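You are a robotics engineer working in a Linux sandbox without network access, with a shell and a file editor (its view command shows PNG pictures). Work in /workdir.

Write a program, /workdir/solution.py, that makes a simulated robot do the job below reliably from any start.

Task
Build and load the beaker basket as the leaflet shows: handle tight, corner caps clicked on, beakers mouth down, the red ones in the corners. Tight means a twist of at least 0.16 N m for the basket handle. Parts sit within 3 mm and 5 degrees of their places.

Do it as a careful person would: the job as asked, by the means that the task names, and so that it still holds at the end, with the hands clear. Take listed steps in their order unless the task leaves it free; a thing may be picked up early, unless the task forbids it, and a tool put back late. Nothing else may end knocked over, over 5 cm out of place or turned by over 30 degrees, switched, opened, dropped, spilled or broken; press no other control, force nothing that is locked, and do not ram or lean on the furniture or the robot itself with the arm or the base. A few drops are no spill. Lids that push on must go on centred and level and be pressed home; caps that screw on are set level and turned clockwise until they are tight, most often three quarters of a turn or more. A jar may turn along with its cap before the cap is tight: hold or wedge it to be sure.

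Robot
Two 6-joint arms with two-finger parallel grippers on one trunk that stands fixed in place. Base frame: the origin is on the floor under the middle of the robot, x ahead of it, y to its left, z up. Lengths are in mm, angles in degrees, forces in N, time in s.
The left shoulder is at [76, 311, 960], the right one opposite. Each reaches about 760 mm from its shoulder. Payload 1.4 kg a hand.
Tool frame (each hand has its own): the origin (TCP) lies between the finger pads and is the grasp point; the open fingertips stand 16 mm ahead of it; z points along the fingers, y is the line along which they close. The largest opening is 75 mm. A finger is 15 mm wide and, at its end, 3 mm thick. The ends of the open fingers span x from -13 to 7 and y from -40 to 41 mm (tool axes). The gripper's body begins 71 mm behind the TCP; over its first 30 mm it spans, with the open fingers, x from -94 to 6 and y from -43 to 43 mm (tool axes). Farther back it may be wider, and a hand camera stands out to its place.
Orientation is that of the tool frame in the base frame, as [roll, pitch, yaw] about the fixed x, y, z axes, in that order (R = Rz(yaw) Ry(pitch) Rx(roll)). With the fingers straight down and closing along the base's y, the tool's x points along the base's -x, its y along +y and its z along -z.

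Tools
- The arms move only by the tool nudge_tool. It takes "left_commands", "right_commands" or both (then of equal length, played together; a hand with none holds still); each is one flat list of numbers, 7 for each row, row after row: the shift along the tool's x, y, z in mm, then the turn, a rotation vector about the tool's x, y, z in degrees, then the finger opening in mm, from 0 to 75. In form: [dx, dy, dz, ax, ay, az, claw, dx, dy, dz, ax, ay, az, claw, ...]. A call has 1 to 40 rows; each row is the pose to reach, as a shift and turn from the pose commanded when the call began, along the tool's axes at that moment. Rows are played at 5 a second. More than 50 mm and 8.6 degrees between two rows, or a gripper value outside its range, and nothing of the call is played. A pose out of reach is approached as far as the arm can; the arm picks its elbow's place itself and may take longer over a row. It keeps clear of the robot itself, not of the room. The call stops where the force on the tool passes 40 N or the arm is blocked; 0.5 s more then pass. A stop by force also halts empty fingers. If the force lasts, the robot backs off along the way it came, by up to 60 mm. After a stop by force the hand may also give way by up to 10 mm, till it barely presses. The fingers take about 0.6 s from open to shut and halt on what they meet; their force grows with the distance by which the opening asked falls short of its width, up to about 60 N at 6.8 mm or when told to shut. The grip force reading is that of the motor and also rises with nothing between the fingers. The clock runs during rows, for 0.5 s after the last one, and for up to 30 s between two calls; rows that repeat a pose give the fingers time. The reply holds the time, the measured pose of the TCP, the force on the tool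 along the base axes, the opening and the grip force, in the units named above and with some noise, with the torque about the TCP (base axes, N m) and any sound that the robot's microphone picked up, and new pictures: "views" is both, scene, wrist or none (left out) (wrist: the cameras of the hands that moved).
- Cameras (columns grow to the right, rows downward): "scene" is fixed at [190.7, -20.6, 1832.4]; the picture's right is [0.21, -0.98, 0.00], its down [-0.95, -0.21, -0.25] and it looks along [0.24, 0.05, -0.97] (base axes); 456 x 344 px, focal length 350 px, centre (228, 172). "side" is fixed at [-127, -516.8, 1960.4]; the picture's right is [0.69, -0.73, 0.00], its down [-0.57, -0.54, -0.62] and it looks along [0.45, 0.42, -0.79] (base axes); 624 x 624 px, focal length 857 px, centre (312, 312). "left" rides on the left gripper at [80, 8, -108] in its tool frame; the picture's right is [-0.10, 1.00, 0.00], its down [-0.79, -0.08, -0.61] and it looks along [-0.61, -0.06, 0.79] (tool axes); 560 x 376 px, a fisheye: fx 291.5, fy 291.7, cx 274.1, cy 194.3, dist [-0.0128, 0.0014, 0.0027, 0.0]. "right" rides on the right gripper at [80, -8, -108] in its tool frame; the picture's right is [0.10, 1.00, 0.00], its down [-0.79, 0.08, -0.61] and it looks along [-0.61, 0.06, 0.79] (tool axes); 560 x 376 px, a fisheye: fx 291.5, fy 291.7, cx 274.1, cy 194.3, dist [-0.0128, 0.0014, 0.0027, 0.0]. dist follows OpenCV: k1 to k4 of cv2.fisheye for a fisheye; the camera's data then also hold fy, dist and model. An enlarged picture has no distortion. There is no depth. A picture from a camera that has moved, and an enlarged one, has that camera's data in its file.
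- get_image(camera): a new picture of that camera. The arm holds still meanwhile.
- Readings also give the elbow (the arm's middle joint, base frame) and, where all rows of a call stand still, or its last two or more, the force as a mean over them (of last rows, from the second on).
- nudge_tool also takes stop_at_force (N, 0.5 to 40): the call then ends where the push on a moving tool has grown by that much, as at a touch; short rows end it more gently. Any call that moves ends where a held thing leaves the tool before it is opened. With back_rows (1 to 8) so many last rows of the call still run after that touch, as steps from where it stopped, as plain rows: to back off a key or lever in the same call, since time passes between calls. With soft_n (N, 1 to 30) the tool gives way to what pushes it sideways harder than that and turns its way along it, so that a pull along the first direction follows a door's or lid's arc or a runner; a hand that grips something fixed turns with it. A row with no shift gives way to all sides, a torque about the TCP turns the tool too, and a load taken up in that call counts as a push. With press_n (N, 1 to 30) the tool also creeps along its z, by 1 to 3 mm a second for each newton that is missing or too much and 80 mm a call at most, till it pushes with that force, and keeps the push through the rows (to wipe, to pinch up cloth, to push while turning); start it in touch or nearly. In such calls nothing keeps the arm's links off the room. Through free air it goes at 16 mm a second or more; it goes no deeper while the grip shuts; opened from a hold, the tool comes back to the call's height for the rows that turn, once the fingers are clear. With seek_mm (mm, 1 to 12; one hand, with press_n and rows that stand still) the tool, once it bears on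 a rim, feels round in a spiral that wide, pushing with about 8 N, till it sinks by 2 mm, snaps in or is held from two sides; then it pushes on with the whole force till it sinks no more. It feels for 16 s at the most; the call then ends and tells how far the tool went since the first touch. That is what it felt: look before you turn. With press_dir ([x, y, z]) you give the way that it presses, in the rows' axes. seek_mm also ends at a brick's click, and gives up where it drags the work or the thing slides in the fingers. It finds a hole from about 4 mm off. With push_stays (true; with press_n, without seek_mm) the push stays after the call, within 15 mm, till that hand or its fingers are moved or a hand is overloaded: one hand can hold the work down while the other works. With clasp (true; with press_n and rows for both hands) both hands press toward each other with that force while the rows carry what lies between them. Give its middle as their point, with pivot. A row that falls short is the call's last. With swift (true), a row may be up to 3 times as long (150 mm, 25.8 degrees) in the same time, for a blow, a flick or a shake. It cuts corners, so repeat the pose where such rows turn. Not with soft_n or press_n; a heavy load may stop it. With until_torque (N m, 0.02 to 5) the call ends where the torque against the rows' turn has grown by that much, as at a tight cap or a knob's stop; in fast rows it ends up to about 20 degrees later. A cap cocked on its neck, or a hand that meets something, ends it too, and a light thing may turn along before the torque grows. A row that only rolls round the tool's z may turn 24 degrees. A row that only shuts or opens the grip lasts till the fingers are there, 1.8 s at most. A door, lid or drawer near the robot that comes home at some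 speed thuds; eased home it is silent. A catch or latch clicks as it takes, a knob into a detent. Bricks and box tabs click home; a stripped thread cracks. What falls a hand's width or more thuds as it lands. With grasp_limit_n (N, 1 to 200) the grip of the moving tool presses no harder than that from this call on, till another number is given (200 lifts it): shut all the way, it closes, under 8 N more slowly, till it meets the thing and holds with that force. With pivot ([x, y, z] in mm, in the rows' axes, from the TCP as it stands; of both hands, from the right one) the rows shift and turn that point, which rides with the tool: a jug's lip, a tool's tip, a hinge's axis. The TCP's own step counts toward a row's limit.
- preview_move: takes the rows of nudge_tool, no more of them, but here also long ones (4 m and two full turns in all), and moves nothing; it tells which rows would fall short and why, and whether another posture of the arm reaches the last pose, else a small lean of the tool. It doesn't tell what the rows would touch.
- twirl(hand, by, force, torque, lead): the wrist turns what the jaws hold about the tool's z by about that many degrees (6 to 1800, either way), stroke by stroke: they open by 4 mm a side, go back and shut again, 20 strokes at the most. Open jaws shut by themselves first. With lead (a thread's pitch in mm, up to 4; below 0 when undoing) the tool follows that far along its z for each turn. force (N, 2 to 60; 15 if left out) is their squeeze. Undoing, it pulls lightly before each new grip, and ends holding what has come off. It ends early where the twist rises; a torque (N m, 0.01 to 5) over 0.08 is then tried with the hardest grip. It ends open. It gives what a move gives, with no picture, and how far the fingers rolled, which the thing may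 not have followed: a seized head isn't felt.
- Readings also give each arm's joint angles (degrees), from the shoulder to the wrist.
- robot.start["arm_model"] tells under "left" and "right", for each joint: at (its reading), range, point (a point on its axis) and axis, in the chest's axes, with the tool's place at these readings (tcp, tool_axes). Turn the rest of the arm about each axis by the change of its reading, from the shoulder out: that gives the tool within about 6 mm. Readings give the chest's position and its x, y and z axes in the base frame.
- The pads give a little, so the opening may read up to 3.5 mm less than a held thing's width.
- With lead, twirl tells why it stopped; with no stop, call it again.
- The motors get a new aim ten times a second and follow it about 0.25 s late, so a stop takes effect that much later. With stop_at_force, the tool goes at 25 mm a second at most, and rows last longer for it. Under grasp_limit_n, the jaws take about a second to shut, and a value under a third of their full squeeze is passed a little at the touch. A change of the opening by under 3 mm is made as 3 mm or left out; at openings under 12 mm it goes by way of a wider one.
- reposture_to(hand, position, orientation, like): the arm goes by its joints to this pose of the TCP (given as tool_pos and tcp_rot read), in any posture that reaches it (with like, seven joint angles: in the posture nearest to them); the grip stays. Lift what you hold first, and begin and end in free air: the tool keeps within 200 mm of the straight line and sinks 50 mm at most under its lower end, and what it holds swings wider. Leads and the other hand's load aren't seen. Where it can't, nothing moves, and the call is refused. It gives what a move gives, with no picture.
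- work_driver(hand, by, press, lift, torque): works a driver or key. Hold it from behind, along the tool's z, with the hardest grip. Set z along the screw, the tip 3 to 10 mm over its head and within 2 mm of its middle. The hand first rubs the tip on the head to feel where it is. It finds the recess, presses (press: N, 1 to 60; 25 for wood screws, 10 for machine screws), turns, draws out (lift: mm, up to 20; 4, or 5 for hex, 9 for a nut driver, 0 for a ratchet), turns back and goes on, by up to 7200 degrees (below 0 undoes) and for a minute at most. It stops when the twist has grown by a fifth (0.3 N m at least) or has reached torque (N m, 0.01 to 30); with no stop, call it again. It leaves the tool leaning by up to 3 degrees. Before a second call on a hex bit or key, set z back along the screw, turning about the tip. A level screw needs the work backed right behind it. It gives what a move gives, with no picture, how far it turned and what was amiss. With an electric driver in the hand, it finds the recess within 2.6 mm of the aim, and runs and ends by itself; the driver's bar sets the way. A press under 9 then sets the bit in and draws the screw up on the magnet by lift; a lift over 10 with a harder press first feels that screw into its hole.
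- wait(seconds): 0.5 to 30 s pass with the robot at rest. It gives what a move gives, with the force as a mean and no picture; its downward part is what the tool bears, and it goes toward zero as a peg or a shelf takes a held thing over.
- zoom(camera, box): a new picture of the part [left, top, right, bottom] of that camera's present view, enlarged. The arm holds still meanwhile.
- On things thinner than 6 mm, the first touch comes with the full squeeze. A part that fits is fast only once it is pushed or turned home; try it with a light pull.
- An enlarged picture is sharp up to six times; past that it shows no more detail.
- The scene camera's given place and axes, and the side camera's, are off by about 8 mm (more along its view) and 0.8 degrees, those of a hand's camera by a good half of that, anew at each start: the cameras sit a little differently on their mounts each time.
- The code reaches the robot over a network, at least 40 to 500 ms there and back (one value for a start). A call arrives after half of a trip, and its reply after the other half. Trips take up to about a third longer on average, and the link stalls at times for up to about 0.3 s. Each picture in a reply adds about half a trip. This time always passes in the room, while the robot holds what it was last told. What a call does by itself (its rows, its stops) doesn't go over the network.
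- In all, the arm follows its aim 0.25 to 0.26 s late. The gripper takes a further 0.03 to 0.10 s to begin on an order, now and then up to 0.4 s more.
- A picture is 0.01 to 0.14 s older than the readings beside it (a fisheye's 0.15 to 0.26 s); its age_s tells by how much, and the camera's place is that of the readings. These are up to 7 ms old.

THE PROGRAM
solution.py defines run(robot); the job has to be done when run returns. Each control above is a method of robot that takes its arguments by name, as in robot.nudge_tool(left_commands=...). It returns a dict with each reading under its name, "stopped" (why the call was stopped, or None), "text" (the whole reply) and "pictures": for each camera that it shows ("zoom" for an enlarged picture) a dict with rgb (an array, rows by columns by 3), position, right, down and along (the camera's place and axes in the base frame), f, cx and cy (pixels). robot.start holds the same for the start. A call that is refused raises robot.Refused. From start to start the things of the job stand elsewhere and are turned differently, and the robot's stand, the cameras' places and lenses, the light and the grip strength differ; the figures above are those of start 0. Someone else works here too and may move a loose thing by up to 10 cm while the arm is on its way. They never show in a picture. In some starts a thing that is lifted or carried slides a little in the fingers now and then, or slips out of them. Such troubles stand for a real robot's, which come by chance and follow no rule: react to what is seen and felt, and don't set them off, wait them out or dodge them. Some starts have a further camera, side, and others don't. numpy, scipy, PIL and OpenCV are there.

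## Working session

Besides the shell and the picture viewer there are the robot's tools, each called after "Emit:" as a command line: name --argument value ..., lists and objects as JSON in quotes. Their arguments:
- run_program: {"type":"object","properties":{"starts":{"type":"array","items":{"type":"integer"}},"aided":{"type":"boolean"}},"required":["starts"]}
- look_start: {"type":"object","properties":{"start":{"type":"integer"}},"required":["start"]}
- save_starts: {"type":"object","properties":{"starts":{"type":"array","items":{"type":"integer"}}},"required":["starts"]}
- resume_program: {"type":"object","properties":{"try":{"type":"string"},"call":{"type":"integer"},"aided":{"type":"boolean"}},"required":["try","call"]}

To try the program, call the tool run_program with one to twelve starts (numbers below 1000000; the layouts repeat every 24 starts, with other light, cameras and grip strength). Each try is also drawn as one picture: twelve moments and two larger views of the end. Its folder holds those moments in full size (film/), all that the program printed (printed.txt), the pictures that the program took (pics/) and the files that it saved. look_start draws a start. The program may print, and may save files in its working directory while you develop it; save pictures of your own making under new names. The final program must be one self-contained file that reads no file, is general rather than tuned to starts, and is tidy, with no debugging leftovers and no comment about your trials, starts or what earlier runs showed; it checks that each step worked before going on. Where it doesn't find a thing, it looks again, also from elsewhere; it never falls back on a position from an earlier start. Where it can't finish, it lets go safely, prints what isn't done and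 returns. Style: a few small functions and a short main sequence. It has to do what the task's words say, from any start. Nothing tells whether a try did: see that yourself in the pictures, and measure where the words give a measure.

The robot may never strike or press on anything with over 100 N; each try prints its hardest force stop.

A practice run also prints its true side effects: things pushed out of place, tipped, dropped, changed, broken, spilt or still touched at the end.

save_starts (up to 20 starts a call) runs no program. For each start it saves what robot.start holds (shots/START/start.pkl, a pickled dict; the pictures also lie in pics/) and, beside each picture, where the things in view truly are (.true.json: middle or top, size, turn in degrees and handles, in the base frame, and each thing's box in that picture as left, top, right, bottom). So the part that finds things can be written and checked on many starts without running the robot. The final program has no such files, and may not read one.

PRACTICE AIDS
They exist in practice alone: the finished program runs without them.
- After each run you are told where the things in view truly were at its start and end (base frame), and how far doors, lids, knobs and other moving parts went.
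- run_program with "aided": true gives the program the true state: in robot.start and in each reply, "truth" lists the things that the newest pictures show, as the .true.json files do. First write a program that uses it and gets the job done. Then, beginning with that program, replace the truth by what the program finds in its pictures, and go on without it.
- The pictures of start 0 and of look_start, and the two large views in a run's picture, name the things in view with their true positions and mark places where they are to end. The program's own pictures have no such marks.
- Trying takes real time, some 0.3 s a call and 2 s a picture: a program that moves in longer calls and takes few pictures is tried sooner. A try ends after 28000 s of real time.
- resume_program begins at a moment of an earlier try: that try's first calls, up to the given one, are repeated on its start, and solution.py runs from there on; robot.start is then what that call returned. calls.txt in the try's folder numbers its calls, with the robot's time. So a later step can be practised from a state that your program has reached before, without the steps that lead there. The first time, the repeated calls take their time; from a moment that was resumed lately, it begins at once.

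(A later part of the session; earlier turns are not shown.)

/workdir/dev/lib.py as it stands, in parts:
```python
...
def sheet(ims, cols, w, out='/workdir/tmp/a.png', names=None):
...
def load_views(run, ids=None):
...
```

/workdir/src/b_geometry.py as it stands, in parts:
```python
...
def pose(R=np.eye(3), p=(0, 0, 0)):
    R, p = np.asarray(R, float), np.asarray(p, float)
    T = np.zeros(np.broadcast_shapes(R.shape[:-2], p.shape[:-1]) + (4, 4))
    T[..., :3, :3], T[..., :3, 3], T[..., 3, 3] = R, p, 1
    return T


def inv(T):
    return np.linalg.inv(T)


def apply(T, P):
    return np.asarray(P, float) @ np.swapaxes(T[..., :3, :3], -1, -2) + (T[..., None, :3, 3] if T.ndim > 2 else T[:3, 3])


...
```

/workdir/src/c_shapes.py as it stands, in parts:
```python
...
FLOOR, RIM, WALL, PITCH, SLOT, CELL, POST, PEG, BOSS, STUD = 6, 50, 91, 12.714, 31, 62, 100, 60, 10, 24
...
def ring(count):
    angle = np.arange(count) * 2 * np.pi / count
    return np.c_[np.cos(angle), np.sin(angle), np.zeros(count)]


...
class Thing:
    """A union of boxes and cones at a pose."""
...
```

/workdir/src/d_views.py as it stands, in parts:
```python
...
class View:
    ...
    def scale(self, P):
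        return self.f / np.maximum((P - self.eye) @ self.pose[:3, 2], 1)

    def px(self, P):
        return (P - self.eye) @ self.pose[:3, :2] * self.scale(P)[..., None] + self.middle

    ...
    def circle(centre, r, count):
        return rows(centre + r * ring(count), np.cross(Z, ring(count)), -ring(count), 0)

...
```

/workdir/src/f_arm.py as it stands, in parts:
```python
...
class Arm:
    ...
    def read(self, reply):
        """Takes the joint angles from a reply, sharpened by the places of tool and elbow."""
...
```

```bash
cd /workdir/runs; grep -vE "learn|stops so far" 021_start0/out.txt | awk '$1>700 && $1<1000' | cut -c1-220
```

```text
 701.7   line [ 95.8  101.12 102.41] err [-2.08  0.89 -4.04  0.01  0.25  0.05]
 701.7   refit green [153, 154, 155] 0.85 132 at [ 98.4  100.75  59.42] moved [-0.03  0.03  0.18  0.   -0.02 -0.07]
 701.7   TRUE corner cap [ 97. 101.  60.] yaw 117.0 tilt 0
 701.7   SITS green [ 0.88 -0.04 -0.08] tilt 0.3
 701.7 CHECKPOINT 508 7
 701.7 PLAN green [-103.69  -98.     50.  ]  right from [-157.7  -251.38    9.27] tilt 5 cost 2.4 at [ 0.   0.  12.5] rooms [12.99  8.5 ] open 40.0 q [ 17.  28. 124.  23.  90.   5.] [36. 42. 84. 48. 90.  4.]
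 713.2   refit green [156, 157, 158] 0.76 158 at [-156.04 -252.19    9.46] moved [ 1.66 -0.8   0.19  0.12 -0.05  0.04]
 715.8   line [-156.39 -252.15   34.69] err [-0.35  0.04 -1.77 -0.1   0.01  0.01]
 715.8   align 1 calls [  3.25  -1.32 -20.64] -> [ 0.35 -0.04  1.77  0.1  -0.01 -0.01]
 717.6   line [-157.78 -252.79   11.88] err [-1.74 -0.6  -0.57 -0.08  0.18 -0.03]
 720.8   align 2 calls [1.74 0.6  0.58] -> [-0.1   0.24  0.82 -0.05  0.23  0.07]
 722.3   grip (0, 50) 18.6 47.9
 724.7   line [-157.91 -253.16   60.52] err [-1.95 -0.55 -1.44 -0.03  0.11  0.03]
 727.7   refit green [159, 160, 161] 0.62 51 at [-105.62  -98.3    88.66] moved [ 0.25  0.31  0.06  0.01 -0.01  0.  ]
 727.7   refit green [159, 160, 161] 0.78 52 at [-103.24  -96.73   85.88] moved [ 2.72  1.94 -2.59  1.08 -2.05  0.09]
 730.1   line [-105.01  -98.3    64.2 ] err [-1.32 -0.3  -0.79  0.03  0.21  0.24]
 733.2   align 3 calls [ -0.75  -1.44 -11.38] -> [ 0.62  0.19  1.37  0.    0.02 -0.16]
 733.2   refit green [162, 163, 164] 0.82 57 at [-103.83  -97.4    72.76] moved [-0.11  0.06 -0.08 -0.   -0.    0.  ]
 733.2   refit green [162, 163, 164] 0.81 57 at [-103.57  -97.21   72.38] moved [ 0.15  0.26 -0.47 -0.15  0.22  0.03]
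 735.6   line [-103.65  -98.21   55.32] err [ 0.04 -0.21  1.32 -0.02 -0.07  0.11]
 740.4   push [-0. -0. -2.] [-103.65  -98.21   55.32] -> [-103.56  -98.28   55.38] F 
 740.4   refit green [165, 166, 167] 0.80 58 at [-103.85  -98.14   64.46] moved [-0.04 -0.01 -0.08 -0.   -0.    0.  ]
 740.4   refit green [165, 166, 167] 0.79 57 at [-103.33  -97.82   63.69] moved [ 0.48  0.31 -0.86 -0.16  0.22  0.01]
 743.6   push [ -0.  -0. -15.] [-103.83  -98.15   54.96] -> [-103.98  -98.     54.85] F 
 746.8   push [ -0.  -0. -22.] [-103.98  -98.     54.85] -> [-104.    -97.65   54.93] F 
 750.4   push [ -0.  -0. -28.] [-104.    -97.65   54.93] -> [-103.61  -97.87   54.77] F 
 754.4   push [ -0.  -0. -33.] [-103.61  -97.87   54.77] -> [-103.95  -96.99   54.78] F 
 756.1   line [-105.91  -97.9    65.57] err [-2.24  0.09 -2.41 -0.11  0.55  0.2 ]
 764.1   align 5 calls [ 0.07 -1.38 -0.57] -> [-0.02 -0.86  0.27  0.28 -0.41 -0.04]
 764.1   refit green [168, 169, 170] 0.78 56 at [-105.54  -97.76   73.9 ] moved [ 0.12  0.06 -0.06  0.   -0.    0.  ]
 764.1   refit green [168, 169, 170] 0.79 56 at [-105.19  -97.52   73.37] moved [ 0.47  0.3  -0.6  -0.21  0.31  0.02]
 769.4   align 3 calls [-0.24 -1.47  0.6 ] -> [-0.15 -0.35  0.73  0.25 -0.06  0.02]
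 769.4   refit green [171, 172, 173] 0.79 56 at [-105.29  -98.11   73.81] moved [ 0.14  0.16 -0.04  0.   -0.    0.  ]
 769.4   refit green [171, 172, 173] 0.82 56 at [-104.78  -97.77   73.05] moved [ 0.65  0.5  -0.81 -0.23  0.35  0.02]
 771.6   align 1 calls [-0.54 -1.13  0.69] -> [-0.5  -0.42  0.55  0.43 -0.03  0.01]
 771.6   refit green [174, 175, 176] 0.81 57 at [-105.34  -98.61   73.71] moved [ 0.1   0.13 -0.    0.   -0.    0.  ]
 771.6   refit green [174, 175, 176] 0.80 60 at [-105.    -98.36   73.2 ] moved [ 0.45  0.38 -0.51 -0.28  0.22  0.04]
 774.0   line [-106.02  -98.71   54.68] err [-0.19  0.57  0.68  0.05 -0.24  0.27]
 778.7   push [-0. -0. -2.] [-106.02  -98.71   54.68] -> [-106.2   -98.28   54.69] F 
 778.7   refit green [177, 178, 179] 0.72 66 at [-106.04  -97.29   64.06] moved [ 0.13  0.15  0.03  0.   -0.    0.  ]
 778.7   refit green [177, 178, 179] 0.72 64 at [-105.63  -97.01   63.51] moved [ 0.53  0.43 -0.53 -0.62  1.1   0.03]
 781.9   push [ -0.  -0. -15.] [-106.    -97.28   54.56] -> [-105.74  -97.56   54.51] F 
 785.1   push [ -0.  -0. -22.] [-105.74  -97.56   54.51] -> [-105.4   -97.68   54.35] F 
 788.8   push [ -0.  -0. -28.] [-105.4   -97.68   54.35] -> [-104.73  -98.01   54.5 ] F 
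 792.8   push [ -0.  -0. -33.] [-104.73  -98.01   54.5 ] -> [-109.64  -98.4    44.26] F 
 794.7   line [-104.51  -98.45   65.69] err [-0.82 -0.47 -2.31 -0.3   0.12  0.33]
 796.3   align 1 calls [ 2.96  1.75 -0.69] -> [ 0.04  0.06  0.7  -0.14  0.5   0.03]
 796.3   refit green [180, 181, 182] 0.46 59 at [-100.51  -96.07   74.28] moved [ 0.55  0.79  0.55  0.01 -0.01  0.  ]
 796.3   refit green [180, 181, 182] 0.56 62 at [-103.86  -97.71   71.14] moved [-2.69 -0.77 -2.72  1.51 -2.28 -0.13]
 803.2   align 4 calls [-1.14 -0.66  0.22] -> [-0.2   0.69  0.03  0.12  0.31  0.03]
 803.2   refit green [183, 184, 185] 0.47 59 at [-101.78  -97.58   74.24] moved [ 0.09  0.37  0.27 -0.    0.    0.  ]
 803.2   refit green [183, 184, 185] 0.55 62 at [-104.91  -99.26   70.54] moved [-2.93 -1.23 -3.55  1.22 -1.72 -0.09]
 805.6   line [-101.34  -96.22   55.06] err [ 0.21  0.48  1.06  0.16 -0.17  0.01]
 810.4   push [-0. -0. -2.] [-101.34  -96.22   55.06] -> [-104.1   -99.87   49.27] F 
 810.4   refit green [186, 187, 188] 0.43 59 at [-104.09  -99.71   58.73] moved [-0.09  0.04 -0.04 -0.    0.   -0.  ]
 810.4   refit green [186, 187, 188] 0.56 63 at [-107.64 -101.67   55.82] moved [-3.58 -1.88 -3.04  0.76 -1.09 -0.04]
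 813.5   push [ -0.  -0. -15.] [-104.19  -99.83   49.23] -> [-114.07 -104.71   31.82] F 
 816.7   push [ -0.  -0. -22.] [-114.07 -104.71   31.82] -> [-121.22 -109.11   19.48] F 
 820.3   push [ -0.  -0. -28.] [-121.22 -109.11   19.48] -> [-127.79 -112.53    3.16] F 
 824.2   push [ -0.  -0. -33.] [-127.79 -112.53    3.16] -> [-129.55 -112.08   -2.56] F 
 827.0   line [-103.63  -99.79   65.31] err [ 0.04 -1.81 -2.68 -0.46  0.42 -0.16]
 830.2   align 2 calls [-0.07  1.79 -0.31] -> [ 0.33 -0.05  0.57 -0.17 -0.6   0.  ]
 830.2   BASKET [-1.21  1.22  0.47] share 0.72 0.72 1
 830.2   refit green [189, 190, 191] 0.48 59 at [-104.52  -96.99   73.79] moved [ 0.1   0.12  0.03  0.   -0.01  0.  ]
 830.2   refit green [189, 190, 191] 0.53 67 at [-108.36  -99.01   71.14] moved [-3.69 -1.84 -2.72  0.87 -1.07 -0.09]
 840.2   align 6 calls [ 4.22 -2.62  0.71] -> [-0.24 -0.5   1.72  0.75  0.79 -0.24]
 840.2   refit green [192, 193, 194] 0.49 55 at [-99.7  -98.94  72.83] moved [ 0.09  0.12  0.09  0.   -0.    0.  ]
 840.2   refit green [192, 193, 194] 0.54 59 at [-103.67 -101.21   70.45] moved [-3.87 -2.13 -2.34  0.42 -0.27 -0.04]
 842.6   line [-99.66 -99.44  53.62] err [ 0.74  0.15 -0.37  0.18 -0.34  0.1 ]
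 847.4   push [-0. -0. -2.] [-99.66 -99.44  53.62] -> [-103.18 -103.61   47.4 ] F 
 847.4   refit green [195, 196, 197] 0.47 56 at [-103.17 -103.38   56.89] moved [-0.06  0.09 -0.   -0.   -0.   -0.  ]
 847.4   refit green [195, 196, 197] 0.54 63 at [-106.65 -105.44   53.98] moved [-3.48 -1.92 -3.01  0.77 -1.11 -0.02]
 850.5   push [ -0.  -0. -15.] [-103.23 -103.51   47.39] -> [-113.24 -108.33   28.93] F 
 853.7   push [ -0.  -0. -22.] [-113.24 -108.33   28.93] -> [-114.31 -107.65   26.82] F 
 857.3   push [ -0.  -0. -28.] [-114.31 -107.65   26.82] -> [-114.34 -107.99   26.44] F 
 860.0 STOP right stopped in row 11 (right hand): the force on the tool passed its limit at 75 N (the readings are from after the stop); the commanded pose is now the measured one [-0.2, 0.9, 2.2] [0.05, -0.1, 0.03] 18.6
 863.5   line [-102.11 -101.82   65.77] err [-1.73 -2.24 -2.21 -0.25  0.33 -0.13]
 863.5 PRINT Trying again: the cap does not click on
 865.5   line [-103.98 -102.39   98.45] err [-1.89 -0.59 -3.71 -0.26  0.23  0.06]
 867.3   BASKET [1.15 0.95 0.97] share 0.72 0.72 1
 867.3   refit green [198, 199, 200] 0.42 58 at [-100.4  -102.88   88.07] moved [ 0.08  0.03  0.02 -0.   -0.   -0.  ]
 867.3   refit green [198, 199, 200] 0.55 65 at [-103.99 -104.77   84.96] moved [-3.47 -1.83 -3.15  0.52 -0.73 -0.07]
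 869.6   line [ -96.84 -100.53   64.78] err [ 0.3   0.2  -0.22  0.07 -0.29  0.11]
 869.6   align 1 calls [  3.28   2.13 -13.57] -> [-0.3  -0.2   0.22 -0.07  0.29 -0.11]
 869.6   refit green [201, 202, 203] 0.46 58 at [ -97.04 -100.99   73.73] moved [-0.08 -0.05 -0.11  0.   -0.    0.  ]
 869.6   refit green [201, 202, 203] 0.57 63 at [-100.55 -102.96   70.67] moved [-3.55 -1.99 -3.24  0.7  -0.72 -0.02]
 872.0   line [ -97.05 -101.05   54.05] err [ 0.09 -0.32  0.05  0.18 -0.12 -0.07]
 876.8   push [-0. -0. -2.] [ -97.05 -101.05   54.05] -> [-100.49 -104.44   46.81] F 
 876.8   refit green [204, 205, 206] 0.51 58 at [-100.37 -104.29   56.26] moved [ 0.01 -0.02 -0.05  0.   -0.    0.  ]
 876.8   refit green [204, 205, 206] 0.46 51 at [-103.63 -106.2    52.93] moved [-3.18 -1.88 -3.48  0.93 -1.22  0.01]
 880.0   push [ -0.  -0. -15.] [-100.48 -104.46   46.76] -> [-106.29 -107.43   36.01] F 
 883.1   push [ -0.  -0. -22.] [-106.29 -107.43   36.01] -> [-112.26 -110.44   22.79] F 
 886.7   push [ -0.  -0. -28.] [-112.26 -110.44   22.79] -> [-119.72 -113.96    5.54] F 
 890.7   push [ -0.  -0. -33.] [-119.72 -113.96    5.54] -> [-121.26 -113.88    1.49] F 
 893.3   line [ -98.2  -101.99   64.48] err [-1.08 -1.3  -3.5  -0.59  0.44  0.45]
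 901.2   align 5 calls [-1.06 -0.07  0.52] -> [ 0.02 -0.67  0.66  0.56 -0.61  0.3 ]
 901.2   BASKET [3.18 1.73 1.55] share 0.72 0.72 1
 901.2   refit green [207, 208, 209] 0.50 56 at [ -98.03 -100.19   74.04] moved [ 0.12  0.06  0.05  0.   -0.    0.  ]
 901.2   refit green [207, 208, 209] 0.57 60 at [-100.9  -101.74   70.16] moved [-2.64 -1.4  -3.94  1.36 -1.68 -0.03]
 907.0   align 3 calls [ 1.92 -1.97  0.46] -> [ 0.66  0.03  0.23  1.02 -0.26 -0.21]
 907.0   refit green [210, 211, 212] 0.49 56 at [ -97.05 -101.25   73.82] moved [ 0.07  0.08  0.02  0.   -0.01  0.  ]
 907.0   refit green [210, 211, 212] 0.54 62 at [ -99.99 -102.84   70.03] moved [-2.76 -1.42 -3.89  1.35 -1.79 -0.04]
 909.1   align 1 calls [ 0.89 -0.84  0.68] -> [-0.07  0.04  0.85  1.36  0.13 -0.33]
 909.1   refit green [213, 214, 215] 0.53 53 at [ -96.18 -101.75   73.5 ] moved [ 0.07  0.09  0.02  0.   -0.01  0.  ]
 909.1   refit green [213, 214, 215] 0.54 59 at [ -99.99 -104.09   71.09] moved [-3.73 -2.23 -2.43  0.49 -0.34 -0.01]
 911.5   line [ -94.28 -100.37   55.42] err [ 1.89  1.9   1.43  0.22 -0.37  0.23]
 916.3   push [-0. -0. -2.] [ -94.28 -100.37   55.42] -> [ -97.49 -103.59   49.37] F 
 916.3   refit green [216, 217, 218] 0.46 57 at [ -97.41 -103.5    58.77] moved [ 0.01 -0.03 -0.1   0.   -0.01  0.  ]
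 916.3   refit green [216, 217, 218] 0.54 62 at [-100.85 -105.36   55.87] moved [-3.41 -1.87 -3.04  0.34 -0.57 -0.06]
 918.6 STOP right stopped in row 7 (right hand): the force on the tool passed its limit at 40 N (the readings are from after the stop); the commanded pose is now the measured one [0.3, 0.8, 2.4] [0.02, -0.05, -0.01] 18.6
 922.7   push [ -0.  -0. -22.] [-108.89 -110.52   26.06] -> [-116.02 -114.09    9.98] F 
 926.2   push [ -0.  -0. -28.] [-116.02 -114.09    9.98] -> [-119.77 -115.11   -0.99] F 
 930.3   push [ -0.  -0. -33.] [-119.77 -115.11   -0.99] -> [-120.76 -114.61   -2.36] F 
 933.1   line [ -95.81 -102.65   65.23] err [-1.75 -1.75 -2.74 -0.46  0.51  0.39]
 934.7   align 1 calls [ 3.82  3.09 -0.23] -> [-0.32 -0.34  0.31 -0.42  0.29  0.03]
 934.7   BASKET [4.34 1.81 2.01] share 0.72 0.72 1
 934.7   refit green [219, 220, 221] 0.48 55 at [-92.19 -98.89  73.94] moved [ 0.04  0.1   0.06  0.   -0.    0.  ]
 934.7   refit green [219, 220, 221] 0.54 63 at [ -95.52 -100.89   70.83] moved [-3.23 -1.84 -3.15  1.12 -1.24 -0.05]
 936.9   align 1 calls [ 2.13 -1.44  0.56] -> [ 0.1   0.21  0.9   0.33  0.95 -0.48]
 936.9   refit green [222, 223, 224] 0.52 53 at [ -89.83 -100.3    73.8 ] moved [ 0.07  0.14 -0.03  0.   -0.01  0.  ]
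 936.9   refit green [222, 223, 224] 0.53 57 at [ -93.45 -102.54   71.21] moved [-3.54 -2.09 -2.64  0.19 -0.24 -0.03]
 939.2   line [-90.22 -98.65  54.33] err [-0.21  1.59  0.33  0.17  0.01  0.31]
 944.0   push [-0. -0. -2.] [-90.22 -98.65  54.33] -> [ -92.76 -101.92   48.75] F 
 944.0   refit green [225, 226, 227] 0.48 54 at [ -92.6  -101.89   58.22] moved [ 0.05 -0.08 -0.03 -0.    0.    0.  ]
 944.0   refit green [225, 226, 227] 0.55 60 at [ -95.96 -104.05   55.41] moved [-3.3  -2.21 -2.88  0.61 -0.45  0.02]
 946.7 STOP right stopped in row 9 (right hand): the force on the tool passed its limit at 40 N (the readings are from after the stop); the commanded pose is now the measured one [-0.3, -0.2, -1.3] [-0.01, -0.01, 0.03] 1
 950.7   push [ -0.  -0. -22.] [-108.84 -110.08   17.04] -> [-113.01 -112.06    5.7 ] F 
 954.4   push [ -0.  -0. -28.] [-113.01 -112.06    5.7 ] -> [-112.39 -111.89    3.95] F 
 958.4   push [ -0.  -0. -33.] [-112.39 -111.89    3.95] -> [-112.35 -112.77    3.32] F 
 961.0   line [ -93.48 -102.83   65.81] err [-1.41 -1.2  -2.17 -0.5   0.58 -0.3 ]
 962.6   align 1 calls [ 1.38  1.19 -0.8 ] -> [ 0.32  0.02 -0.48  0.35 -0.36 -0.05]
 962.6   BASKET [5.07 1.84 2.38] share 0.73 0.73 1
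 962.6   refit green [228, 229, 230] 0.53 53 at [ -92.33 -101.45   74.79] moved [ 0.07  0.07  0.02  0.   -0.    0.  ]
 962.6   refit green [228, 229, 230] 0.51 60 at [ -95.9  -103.55   72.09] moved [-3.47 -2.   -2.73  0.48 -0.6  -0.08]
 964.8   align 1 calls [ 1.69 -0.72 -0.29] -> [-0.33 -0.39 -0.07  0.49  0.14 -0.39]
 964.8   refit green [231, 232, 233] 0.51 53 at [ -90.18 -101.57   74.59] moved [ 0.09  0.06  0.08  0.   -0.    0.  ]
 964.8   refit green [231, 232, 233] 0.55 58 at [ -93.92 -104.13   72.33] moved [-3.65 -2.48 -2.21  0.46 -0.09 -0.03]
 967.2   line [-89.24 -99.77  54.8 ] err [ 1.44  2.46  0.81  0.25 -0.18  0.35]
 972.0   push [-0. -0. -2.] [-89.24 -99.77  54.8 ] -> [ -90.36 -103.26   49.68] F 
 972.0   refit green [234, 235, 236] 0.57 53 at [ -90.37 -103.11   59.01] moved [-0.06  0.06 -0.16  0.   -0.01  0.  ]
 972.0   refit green [234, 235, 236] 0.54 59 at [ -93.95 -105.65   56.79] moved [-3.63 -2.46 -2.4   0.38 -0.02 -0.04]
 975.1   push [ -0.  -0. -15.] [ -90.41 -103.2    49.51] -> [ -99.62 -106.17   34.58] F 
 978.5   push [ -0.  -0. -22.] [ -99.62 -106.17   34.58] -> [-105.33 -108.89   23.57] F 
 982.0   push [ -0.  -0. -28.] [-105.33 -108.89   23.57] -> [-113.65 -113.62    6.98] F 
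 986.0   push [ -0.  -0. -33.] [-113.65 -113.62    6.98] -> [-116.57 -115.77   -3.11] F 
 988.8   line [ -92.4  -104.39   64.97] err [-1.72 -2.2  -3.   -0.5   0.48  0.28]
 988.8 PRINT Trying again: the cap does not click on
 990.8   line [ -93.29 -104.9    99.75] err [-0.9  -0.52 -2.15 -0.16  0.32  0.04]
 992.6   BASKET [6.86 2.66 2.84] share 0.73 0.73 1
 992.6   refit green [237, 238, 239] 0.49 53 at [ -89.09 -103.54   89.77] moved [ 0.13  0.05  0.02  0.   -0.    0.  ]
 992.6   refit green [237, 238, 239] 0.59 56 at [ -93.82 -106.67   88.24] moved [-4.59 -3.07 -1.58  0.33 -0.62  0.  ]
 995.0   line [ -88.11 -100.79   65.43] err [-0.04  1.38  0.43  0.18 -0.05 -0.43]
```

```bash
cd /workdir/runs; grep -vE "learn|stops so far" 021_start0/out.txt | awk '$1>590 && $1<702' | cut -c1-220; cat ../tmp/c1.py; cat ../tmp/v.py
```

```text
 591.8   line [ -1.     1.82 146.72] err [ 0.    0.4  -0.58  0.09  0.13 -0.03]
 591.8 CHECKPOINT 435 5
 591.8 PLAN green [ 97.41 -99.01  50.  ]  right from [-140.44  -11.69    9.68] tilt 40 cost 4.9 at [ 0.   0.  12.5] rooms [13.02  7.02] open 40.0 q [ 48.  34. 124. -19.  88.  -3.] [ 29.  56.  66.  25. 113.  30.]
 607.7   refit green [126, 127, 128] 0.71 59 at [-139.19   -9.44    9.5 ] moved [ 1.25  2.25 -0.18 -0.05  0.01  0.19]
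 610.2   line [-139.91  -11.2    34.37] err [-0.73 -1.77 -2.12 -0.44  0.05 -0.18]
 615.0   align 4 calls [  0.05   4.49 -18.93] -> [-0.65 -0.71  0.75 -0.47  0.07 -0.06]
 616.8   line [-141.41  -12.62   11.14] err [-2.24 -3.19 -1.32 -0.75  0.11 -0.18]
 621.5   align 3 calls [2.23 3.18 1.36] -> [-0.38 -0.64 -1.34 -0.14  0.73  0.12]
 623.1   grip (0, 50) 18.6 46.3
 625.5   line [-141.32  -11.32   58.98] err [-2.14 -1.89 -3.02  0.03  0.07 -0.01]
 630.9   refit green [129, 130, 131] 0.70 41 at [  90.89 -100.8    83.51] moved [ 0.25 -0.26  0.22 -0.    0.02 -0.  ]
 630.9   refit green [129, 130, 131] 0.64 43 at [  91.98 -100.8    83.2 ] moved [ 1.34 -0.26 -0.11 -0.04  0.79 -0.01]
 633.2   line [ 96.75 -99.97  66.04] err [-0.66 -0.95  1.05 -0.24 -0.01  0.  ]
 636.4   align 3 calls [ 6.74  1.87 -9.01] -> [ 0.16 -0.04 -1.53 -0.08  0.19  0.24]
 636.4   refit green [132, 133, 134] 0.69 48 at [ 97.33 -99.16  75.97] moved [ 0.12 -0.17 -0.05  0.    0.02  0.  ]
 636.4   refit green [132, 133, 134] 0.66 40 at [ 98.18 -99.08  75.79] moved [ 0.95 -0.09 -0.25  0.06  0.99  0.02]
 638.8   line [ 98.07 -99.18  56.72] err [ 0.65 -0.17  2.73  0.16 -0.41 -0.03]
 643.5   push [-0. -0. -2.] [ 98.07 -99.18  56.72] -> [ 97.25 -98.68  51.63] F 
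 643.5   BASKET [-3.09  1.39 -0.35] share 0.80 0.80 1
 643.5   refit green [135, 136, 137] 0.70 46 at [ 97.04 -98.6   60.94] moved [-0.16  0.08 -0.19 -0.01 -0.02  0.  ]
 643.5   refit green [135, 136, 137] 0.63 45 at [ 99.35 -98.91  58.54] moved [ 1.63 -0.15 -2.95  1.66 10.6   0.05]
 647.0 KEY heard 'snap'
 647.0   push [ -0.  -0. -15.] [ 97.09 -98.6   51.44] -> [ 97.46 -99.05  49.89] F snap
 648.2   grip (30.1,) 30.4 0.0
 650.2   line [ 96.63 -98.87 103.79] err [-1.16 -0.42 -5.25 -0.15  0.24 -0.01]
 650.2   refit green [138, 139, 140] 0.83 92 at [ 96.96 -98.28  59.12] moved [-0.45  0.77 -0.27 -0.02  0.01  0.05]
 650.2   TRUE corner cap [ 96. -99.  60.] yaw 27.0 tilt 0
 650.2   SITS green [ 0.66  0.94 -0.38] tilt 0.3
 650.2 CHECKPOINT 474 6
 650.2 PLAN green [ 97.52 100.78  50.  ]  left from [-170.15 -113.4     9.09] tilt 35 cost 4.2 at [ 0.   0.  12.5] rooms [13.    6.63] open 40.0 q [ 55.  37. 114.  -5.  92.   4.] [ 19.  52.  72.  26. 105.  25.]
 666.9   refit green [141, 142, 143] 0.70 98 at [-170.81 -114.87    9.47] moved [-0.67 -1.46  0.38 -0.02  0.    0.09]
 669.4   line [-172.33 -114.7    34.96] err [-1.53  0.17 -1.5  -0.01  0.35  0.24]
 671.0   align 2 calls [ -4.06   0.46 -22.6 ] -> [-1.11  0.65  0.46  0.21  0.32 -0.09]
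 672.8   line [-172.56 -115.13   10.9 ] err [-1.76 -0.26 -1.55  0.04  0.54 -0.22]
 674.4   align 1 calls [1.74 0.27 1.57] -> [-0.46  0.46  0.94 -0.06  0.06  0.  ]
 676.0   grip (0, 50) 18.0 47.7
 678.1   line [-169.32 -117.33   64.03] err [ 1.58 -2.39  2.06 -0.01 -0.    0.05]
 683.5   refit green [144, 145, 146] 0.75 48 at [101.02 102.57  93.31] moved [ 0.87  0.1   0.41 -0.    0.02 -0.  ]
 683.5   refit green [144, 145, 146] 0.82 47 at [102.14 102.83  92.8 ] moved [ 1.99  0.36 -0.19 -0.36  2.24 -0.01]
 686.1   line [ 95.66 101.26  63.27] err [-1.86  0.46 -1.73 -0.11  0.13  0.26]
 687.7   align 2 calls [ -3.6   -1.74 -18.81] -> [ 0.19 -0.33  0.88 -0.1   0.22  0.27]
 687.7   refit green [147, 148, 149] 0.82 49 at [ 97.27 100.22  73.21] moved [ 0.25 -0.16 -0.28 -0.    0.01  0.  ]
 687.7   refit green [147, 148, 149] 0.61 59 at [100.28 101.76  69.75] moved [ 2.37  1.26 -4.39 -1.88 12.3   0.21]
 690.2   line [ 98.35 100.42  53.93] err [ 0.84 -0.36 -0.06 -0.24 -0.31 -0.02]
 695.0   push [-0. -0. -2.] [ 98.35 100.42  53.93] -> [ 98.71 100.14  51.39] F 
 695.0   refit green [150, 151, 152] 0.82 49 at [ 98.69 100.18  60.72] moved [ 0.03 -0.   -0.17  0.   -0.01  0.  ]
 695.0   refit green [150, 151, 152] 0.83 48 at [ 98.77 100.23  60.66] moved [ 0.12  0.05 -0.23  0.13 -0.78  0.  ]
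 698.5 KEY heard 'snap'
 698.5   push [ -0.  -0. -15.] [ 98.74 100.14  51.22] -> [ 98.47 100.69  49.74] F snap
 699.7   grip (29.5,) 29.1 0.0
 701.7   line [ 95.8  101.12 102.41] err [-2.08  0.89 -4.04  0.01  0.25  0.05]
 701.7   refit green [153, 154, 155] 0.85 132 at [ 98.4  100.75  59.42] moved [-0.03  0.03  0.18  0.   -0.02 -0.07]
 701.7   TRUE corner cap [ 97. 101.  60.] yaw 117.0 tilt 0
 701.7   SITS green [ 0.88 -0.04 -0.08] tilt 0.3
 701.7 CHECKPOINT 508 7
 701.7 PLAN green [-103.69  -98.     50.  ]  right from [-157.7  -251.38    9.27] tilt 5 cost 2.4 at [ 0.   0.  12.5] rooms [12.99  8.5 ] open 40.0 q [ 17.  28. 124.  23.  90.   5.] [36. 42. 84. 48. 90.  4.]
exec(open('/workdir/dev/lib.py').read())
run = sys.argv[1]; ids = list(map(int, sys.argv[2:]))
V = load_views(run, ids); L = pickle.load(open(f'/workdir/runs/{run}/log.pkl', 'rb')); ims = []
for i in ids:
    R = [e for e in L if e['what'] == 'refit' and i in e['ids']][0]; v = V[i]
    th = Thing(R['kind'], R['T']); c = v.px(th.centre); k = 4 if th.radius < 20 else 2; h = int((th.radius + 18) * v.scale(th.centre))
    M = np.array([[k, 0, -k * (c[0] - h)], [0, k, -k * (c[1] - h)]], float)
    im = cv2.warpAffine(((v.rgb[..., ::-1] / 255.) ** .5 * 255).astype('u1'), M, (2 * h * k, 2 * h * k), flags=cv2.INTER_CUBIC)
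    B = [Thing(*o) for o in R['others'] if o[0] == 'basket'][0]
    for P, col in ((outline(th, v)[0], (255, 0, 255)), (apply(B.pose, BASKET_EDGES[:, :3]), (0, 255, 255))):
        if col[0] == 0: P = P[norm(P - th.centre) < 30]
        for u in v.px(P): cv2.circle(im, tuple(((u - c + h) * k).round().astype(int)), 2, col, -1)
    print(i, v.f, v.scale(th.centre), unit(th.centre - v.eye), norm(th.centre - v.eye))
    ims.append(im[::-1, ::-1])
sheet(ims, 3, 520, names=ids)
exec(open('/workdir/dev/lib.py').read())
# usage: v.py run cols w id id ...   (draws the first refit that used each view)
run, cols, w = sys.argv[1], int(sys.argv[2]), int(sys.argv[3]); ids = list(map(int, sys.argv[4:]))
V = load_views(run, ids); L = pickle.load(open(f'/workdir/runs/{run}/log.pkl', 'rb')); ims = []
for i in ids:
    R = [e for e in L if e['what'] == 'refit' and i in e['ids']]
    things = [Thing(R[0]['kind'], R[0]['T'])] if R else []
    ims.append(show(V[i], things, max(1, round(w / max(V[i].size)))))
sheet(ims, cols, w, names=ids)
```

```bash
cd /workdir; python3 tmp/c1.py 021_start0 156 159 162 165 177 180 2>&1 | tail -3
```

```text
165 664.7 4.190150885191358 [ 0.49  0.37 -0.79] 158.78844656086375
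177 667.5 4.1903721261719005 [ 0.49  0.38 -0.78] 159.44775120084617
180 657.3 4.118909506742266 [ 0.5   0.39 -0.78] 159.7086308384022
```

View /workdir/tmp/a.png

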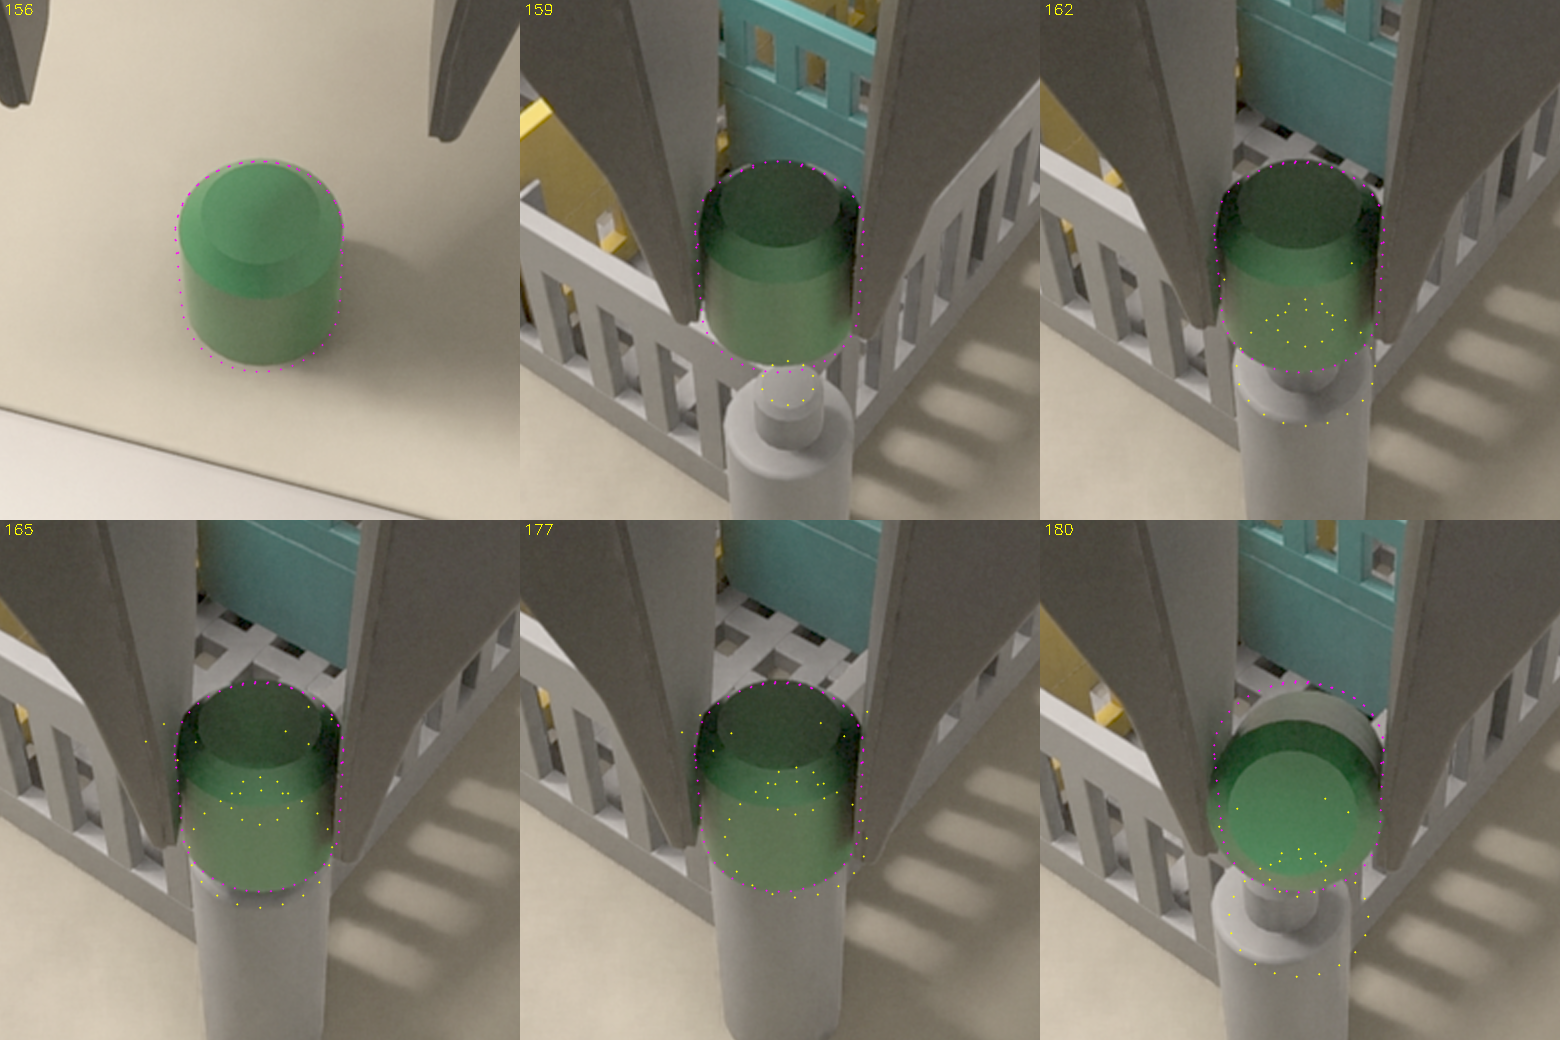

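```bash
cd /workdir; cat dev/lib.py | head -60; grep -h "refit green" runs/021_start1[23]/out.txt | awk '{print}' | tail -30 | cut -c1-150
```

```text
import glob, pickle, time, sys, os, json
for _f in sorted(glob.glob('/workdir/src/[a-z]_*.py')): exec(compile(open(_f).read(), _f, 'exec'))
np.set_printoptions(precision=2, suppress=True, linewidth=220)
def draw(v, P, col=(0, 0, 255), im=None, k=2, r=9):
    im = cv2.resize(v.rgb[..., ::-1], None, fx=k, fy=k, interpolation=cv2.INTER_CUBIC) if im is None else im
    for u in (v.px(P) + .5) * k - .5:
        if np.abs(u).max() < 5000: cv2.circle(im, tuple(np.round(u * 8).astype(int)), r, col, -1, cv2.LINE_AA, 3)
    return im
def sheet(ims, cols, w, out='/workdir/tmp/a.png', names=None):
    T = []
    for i, im in enumerate(ims):
        s = w / max(im.shape[:2]); t = cv2.resize(im, None, fx=s, fy=s, interpolation=cv2.INTER_AREA)
        if names: cv2.putText(t, str(names[i]), (3, 14), 0, .5, (0, 255, 255), 1)
        T.append(t)
    rows = []
    for i in range(0, len(T), cols):
        h = max(t.shape[0] for t in T[i:i + cols]); r = np.zeros((h, w * cols, 3), 'u1')
        for j, t in enumerate(T[i:i + cols]): r[:t.shape[0], j * w:j * w + t.shape[1]] = t[:, :w]
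        rows.append(r)
    cv2.imwrite(out, np.vstack(rows))
def load_views(run, ids=None):
    out = []
    with open(f'/workdir/runs/{run}/views.pkl', 'rb') as f:
        while True:
            try: d = pickle.load(f)
            except EOFError: return out
            if ids is not None and len(out) not in ids:
                out.append(None)
                if len(out) > max(ids): return out
                continue
            v = View(dict(rgb=cv2.imdecode(d['png'], 1), f=d['f'], cx=d['middle'][0] + .5, cy=d['middle'][1] + .5, position=d['told'][:3, 3], right=d['told'][:3, 0], down=d['told'][:3, 1], along=d['told'][:3, 2]))
            v.pose, v.tag, v.t, v.blur = d['pose'], d['tag'], d['t'], d.get('blur', .8); v.screens = [Thing(*s) for s in d['screens']]; out.append(v)
def show(v, things, k=1):
    im = cv2.resize(v.rgb[..., ::-1], None, fx=k, fy=k, interpolation=cv2.INTER_CUBIC)
    for t in things:
        P, _ = outline(t, v)
        if len(P): draw(v, P[v.shows(P, [o for o in things if o is not t])], (255, 0, 255), im, k, 5)
    return im
def truth_of(start):
    out = {}
    for f in glob.glob(f'/workdir/shots/{start % 24}/pics/*.true.json'):
        for t in json.load(open(f))['things']: out[tuple(t['centre'])] = t
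    return list(out.values())
def basket_of(start):
    c = min((t['centre'] for t in truth_of(start) if t['name'] == 'divider'), key=lambda c: c[1])
    return np.array([round((c[0] - 60) / 50) * 50 - 5, round((c[1] + 220) / 50) * 50 + 40, 742.])
def fake_arms(start):
    st = pickle.load(open('/workdir/shots/0/start.pkl', 'rb')); Arm.reset = lambda s, q: None; out = []
    for side in ('right', 'left'):
        A = Arm(type('R', (), dict(start=st)), side); A.base = pose(p=A.foot - basket_of(start)); out.append(A)
    return out
KNOBS = [74, 133, 3, 68, 80, -5, 0, 90, -130, -74, 67, 39, -8, 18, -54, -160, 155, -89, 180, -4, 128, -78, 18, 39]
def true_things(start, flip=0):
    B = basket_of(start); out = []; n = 0
    for t in sorted(truth_of(start), key=lambda t: -t['centre'][1]):
        c = np.array(t['centre']) - B
        if t['name'] == 'divider': kind = 'yellow' if n < 2 else 'teal'; n += 1; R = turn(2, t['yaw']) @ turn(0, -t['tilt'] if t['tilt'] < 90 else 0)
        elif 'beaker' in t['name']: kind, R = 'red', np.eye(3)
        elif 'cap' in t['name']: kind, R = 'green', np.eye(3)
        else: kind, R = 'black', turn(2, KNOBS[start % 24] + 180 * flip) @ turn(1, 88 if t['tilt'] > 85 else 82)
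 763.0   refit green [162, 163, 164] 0.78 69 at [ 99.67 -97.61  75.54] moved [-0.57 -0.17  0.1   0.4   3.44  0.11]
 770.3   refit green [165, 166, 167] 0.80 64 at [ 99.03 -99.26  61.56] moved [-0.16  0.14  0.15 -0.    0.01 -0.  ]
 770.3   refit green [165, 166, 167] 0.82 63 at [ 98.99 -99.18  61.46] moved [-0.19  0.22  0.06  0.15  2.89  0.03]
 777.2   refit green [168, 169, 170] 0.78 148 at [100.37 -98.41  60.81] moved [ 1.06  0.86  0.65  0.   -0.04  0.09]
 792.0   refit green [171, 172, 173] 0.74 121 at [-163.03   24.32   10.34] moved [ 0.83  0.16  0.01 -0.01  0.02  0.11]
 806.9   refit green [174, 175, 176] 0.77 63 at [ 92.24 102.51  87.55] moved [-0.3  -0.39  0.47 -0.    0.02  0.  ]
 806.9   refit green [174, 175, 176] 0.76 73 at [ 92.17 101.85  87.59] moved [-0.35 -1.04  0.52 -0.08  1.72 -0.01]
 814.2   refit green [177, 178, 179] 0.78 66 at [ 99.26 101.46  75.01] moved [ 0.64  0.1  -0.19 -0.    0.03 -0.  ]
 814.2   refit green [177, 178, 179] 0.74 77 at [ 99.78 100.56  74.85] moved [ 1.14 -0.81 -0.39 -0.58  1.81 -0.15]
 821.2   refit green [180, 181, 182] 0.76 68 at [ 98.48 100.86  74.69] moved [-0.27 -0.26 -0.02 -0.    0.03 -0.  ]
 821.2   refit green [180, 181, 182] 0.79 75 at [98.57 99.75 74.75] moved [-0.17 -1.38  0.06 -0.28  1.85 -0.01]
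 828.5   refit green [183, 184, 185] 0.80 77 at [ 97.54 100.43  64.96] moved [ 0.23 -0.9  -0.12 -0.    0.01 -0.  ]
 828.5   refit green [183, 184, 185] 0.80 77 at [ 97.57 100.22  64.95] moved [ 0.26 -1.11 -0.14 -0.05  0.61 -0.05]
 835.5   refit green [186, 187, 188] 0.85 129 at [ 96.07 102.42  59.75] moved [ 0.69  0.5  -0.57  0.    0.02 -0.22]
 847.3   refit green [189, 190, 191] 0.75 190 at [ -75.52 -231.85   10.41] moved [ 0.42  0.01  0.34 -0.06 -0.04 -0.02]
 858.8   refit green [192, 193, 194] 0.61 61 at [ -99.59 -102.27   89.9 ] moved [ 0.04  0.26  0.56  0.01 -0.02  0.  ]
 858.8   refit green [192, 193, 194] 0.60 61 at [-100.15 -102.86   91.03] moved [-0.65 -0.41  1.63  2.42 -4.55 -0.01]
 866.2   refit green [195, 196, 197] 0.58 58 at [-101.87  -99.74   74.75] moved [-0.24  0.17  0.12  0.01 -0.02  0.  ]
 866.2   refit green [195, 196, 197] 0.57 57 at [-102.29 -100.06   74.99] moved [-0.68 -0.17  0.29  2.78 -5.23 -0.11]
 873.5   refit green [198, 199, 200] 0.61 56 at [-101.33 -100.46   60.66] moved [-0.21  0.01  0.01  0.01 -0.02  0.  ]
 873.5   refit green [198, 199, 200] 0.58 54 at [-101.74 -100.98   61.21] moved [-0.67 -0.54  0.48  2.42 -4.88 -0.06]
 880.0   refit green [201, 202, 203] 0.88 158 at [-101.46 -100.36   59.5 ] moved [-0.06 -0.43  0.04 -0.02 -0.13  0.  ]
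 885.5   refit green [204, 205, 206] 0.81 143 at [ 190.46 -276.86    9.48] moved [ 0.15 -0.03  0.63 -0.03 -0.04  0.07]
 906.9   refit green [207, 208, 209] 0.77 69 at [-106.67  101.71   89.3 ] moved [-0.22  0.02  1.07 -0.    0.01  0.  ]
 906.9   refit green [207, 208, 209] 0.77 75 at [-107.82  102.86   89.74] moved [-1.29  1.17  1.58  0.15  2.72 -0.12]
 917.3   refit green [210, 211, 212] 0.76 76 at [-104.31   99.03   73.57] moved [-0.28 -0.08  0.07 -0.    0.01  0.  ]
 917.3   refit green [210, 211, 212] 0.76 76 at [-104.46   99.06   73.62] moved [-0.43 -0.05  0.11 -0.15  0.61  0.04]
 924.5   refit green [213, 214, 215] 0.77 71 at [-105.04   98.9    62.1 ] moved [-0.38 -0.05 -0.18 -0.   -0.    0.  ]
 924.5   refit green [213, 214, 215] 0.76 71 at [-105.25   98.9    62.15] moved [-0.59 -0.05 -0.13 -0.29  0.27  0.02]
 930.9   refit green [216, 217, 218] 0.83 126 at [-104.3    99.14   59.38] moved [ 0.86  0.23 -0.09  0.01 -0.01  0.25]
```

```bash
cd /workdir; cat > tmp/c4.py <<'E'
exec(open('/workdir/dev/lib.py').read())
# seated caps: draw the model at the exact place
ims=[];names=[]
for run in sys.argv[1:]:
    L = pickle.load(open(f'/workdir/runs/{run}/log.pkl', 'rb'))
    R = [e for e in L if e['what']=='refit' and e['kind']=='green' and np.ndim(e['spread'])==2 and e['reaches']==(6,3,2,1.5) and e['T'][2,3]>45][:3]
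    V = load_views(run,[e['ids'][0] for e in R])
    for e in R:
        v=V[e['ids'][0]]; B=[Thing(*o) for o in e['others'] if o[0]=='basket'][0]
        c=np.sign(apply(inv(B.pose),e['T'][:3,3])[:2])*POST
        th=Thing('green',B.pose@pose(p=(*c,RIM)))
        c = v.px(th.centre); k=5; h=int(24*v.scale(th.centre))
        M = np.array([[k, 0, -k * (c[0] - h)], [0, k, -k * (c[1] - h)]], float)
        im = cv2.warpAffine(((v.rgb[..., ::-1] / 255.) ** .6 * 255).astype('u1'), M, (2 * h * k, 2 * h * k), flags=cv2.INTER_CUBIC)
        for P, col in ((np.vstack(th.hulls)@th.pose[:3,:3].T+th.pose[:3,3], (255, 0, 255)),(apply(th.pose,ring(40)*9.3-Z*12),(0,255,255))):
            for u in v.px(P): cv2.circle(im, tuple(((u - c + h) * k).round().astype(int)), 2, col, -1)
        ims.append(im[::-1,::-1]);names.append(run[4:]+' %d'%e['ids'][0])
sheet(ims,3,520,names=names)
E
python3 tmp/c4.py 021_start0 021_start13 021_start12
```

```text
(no output)
```

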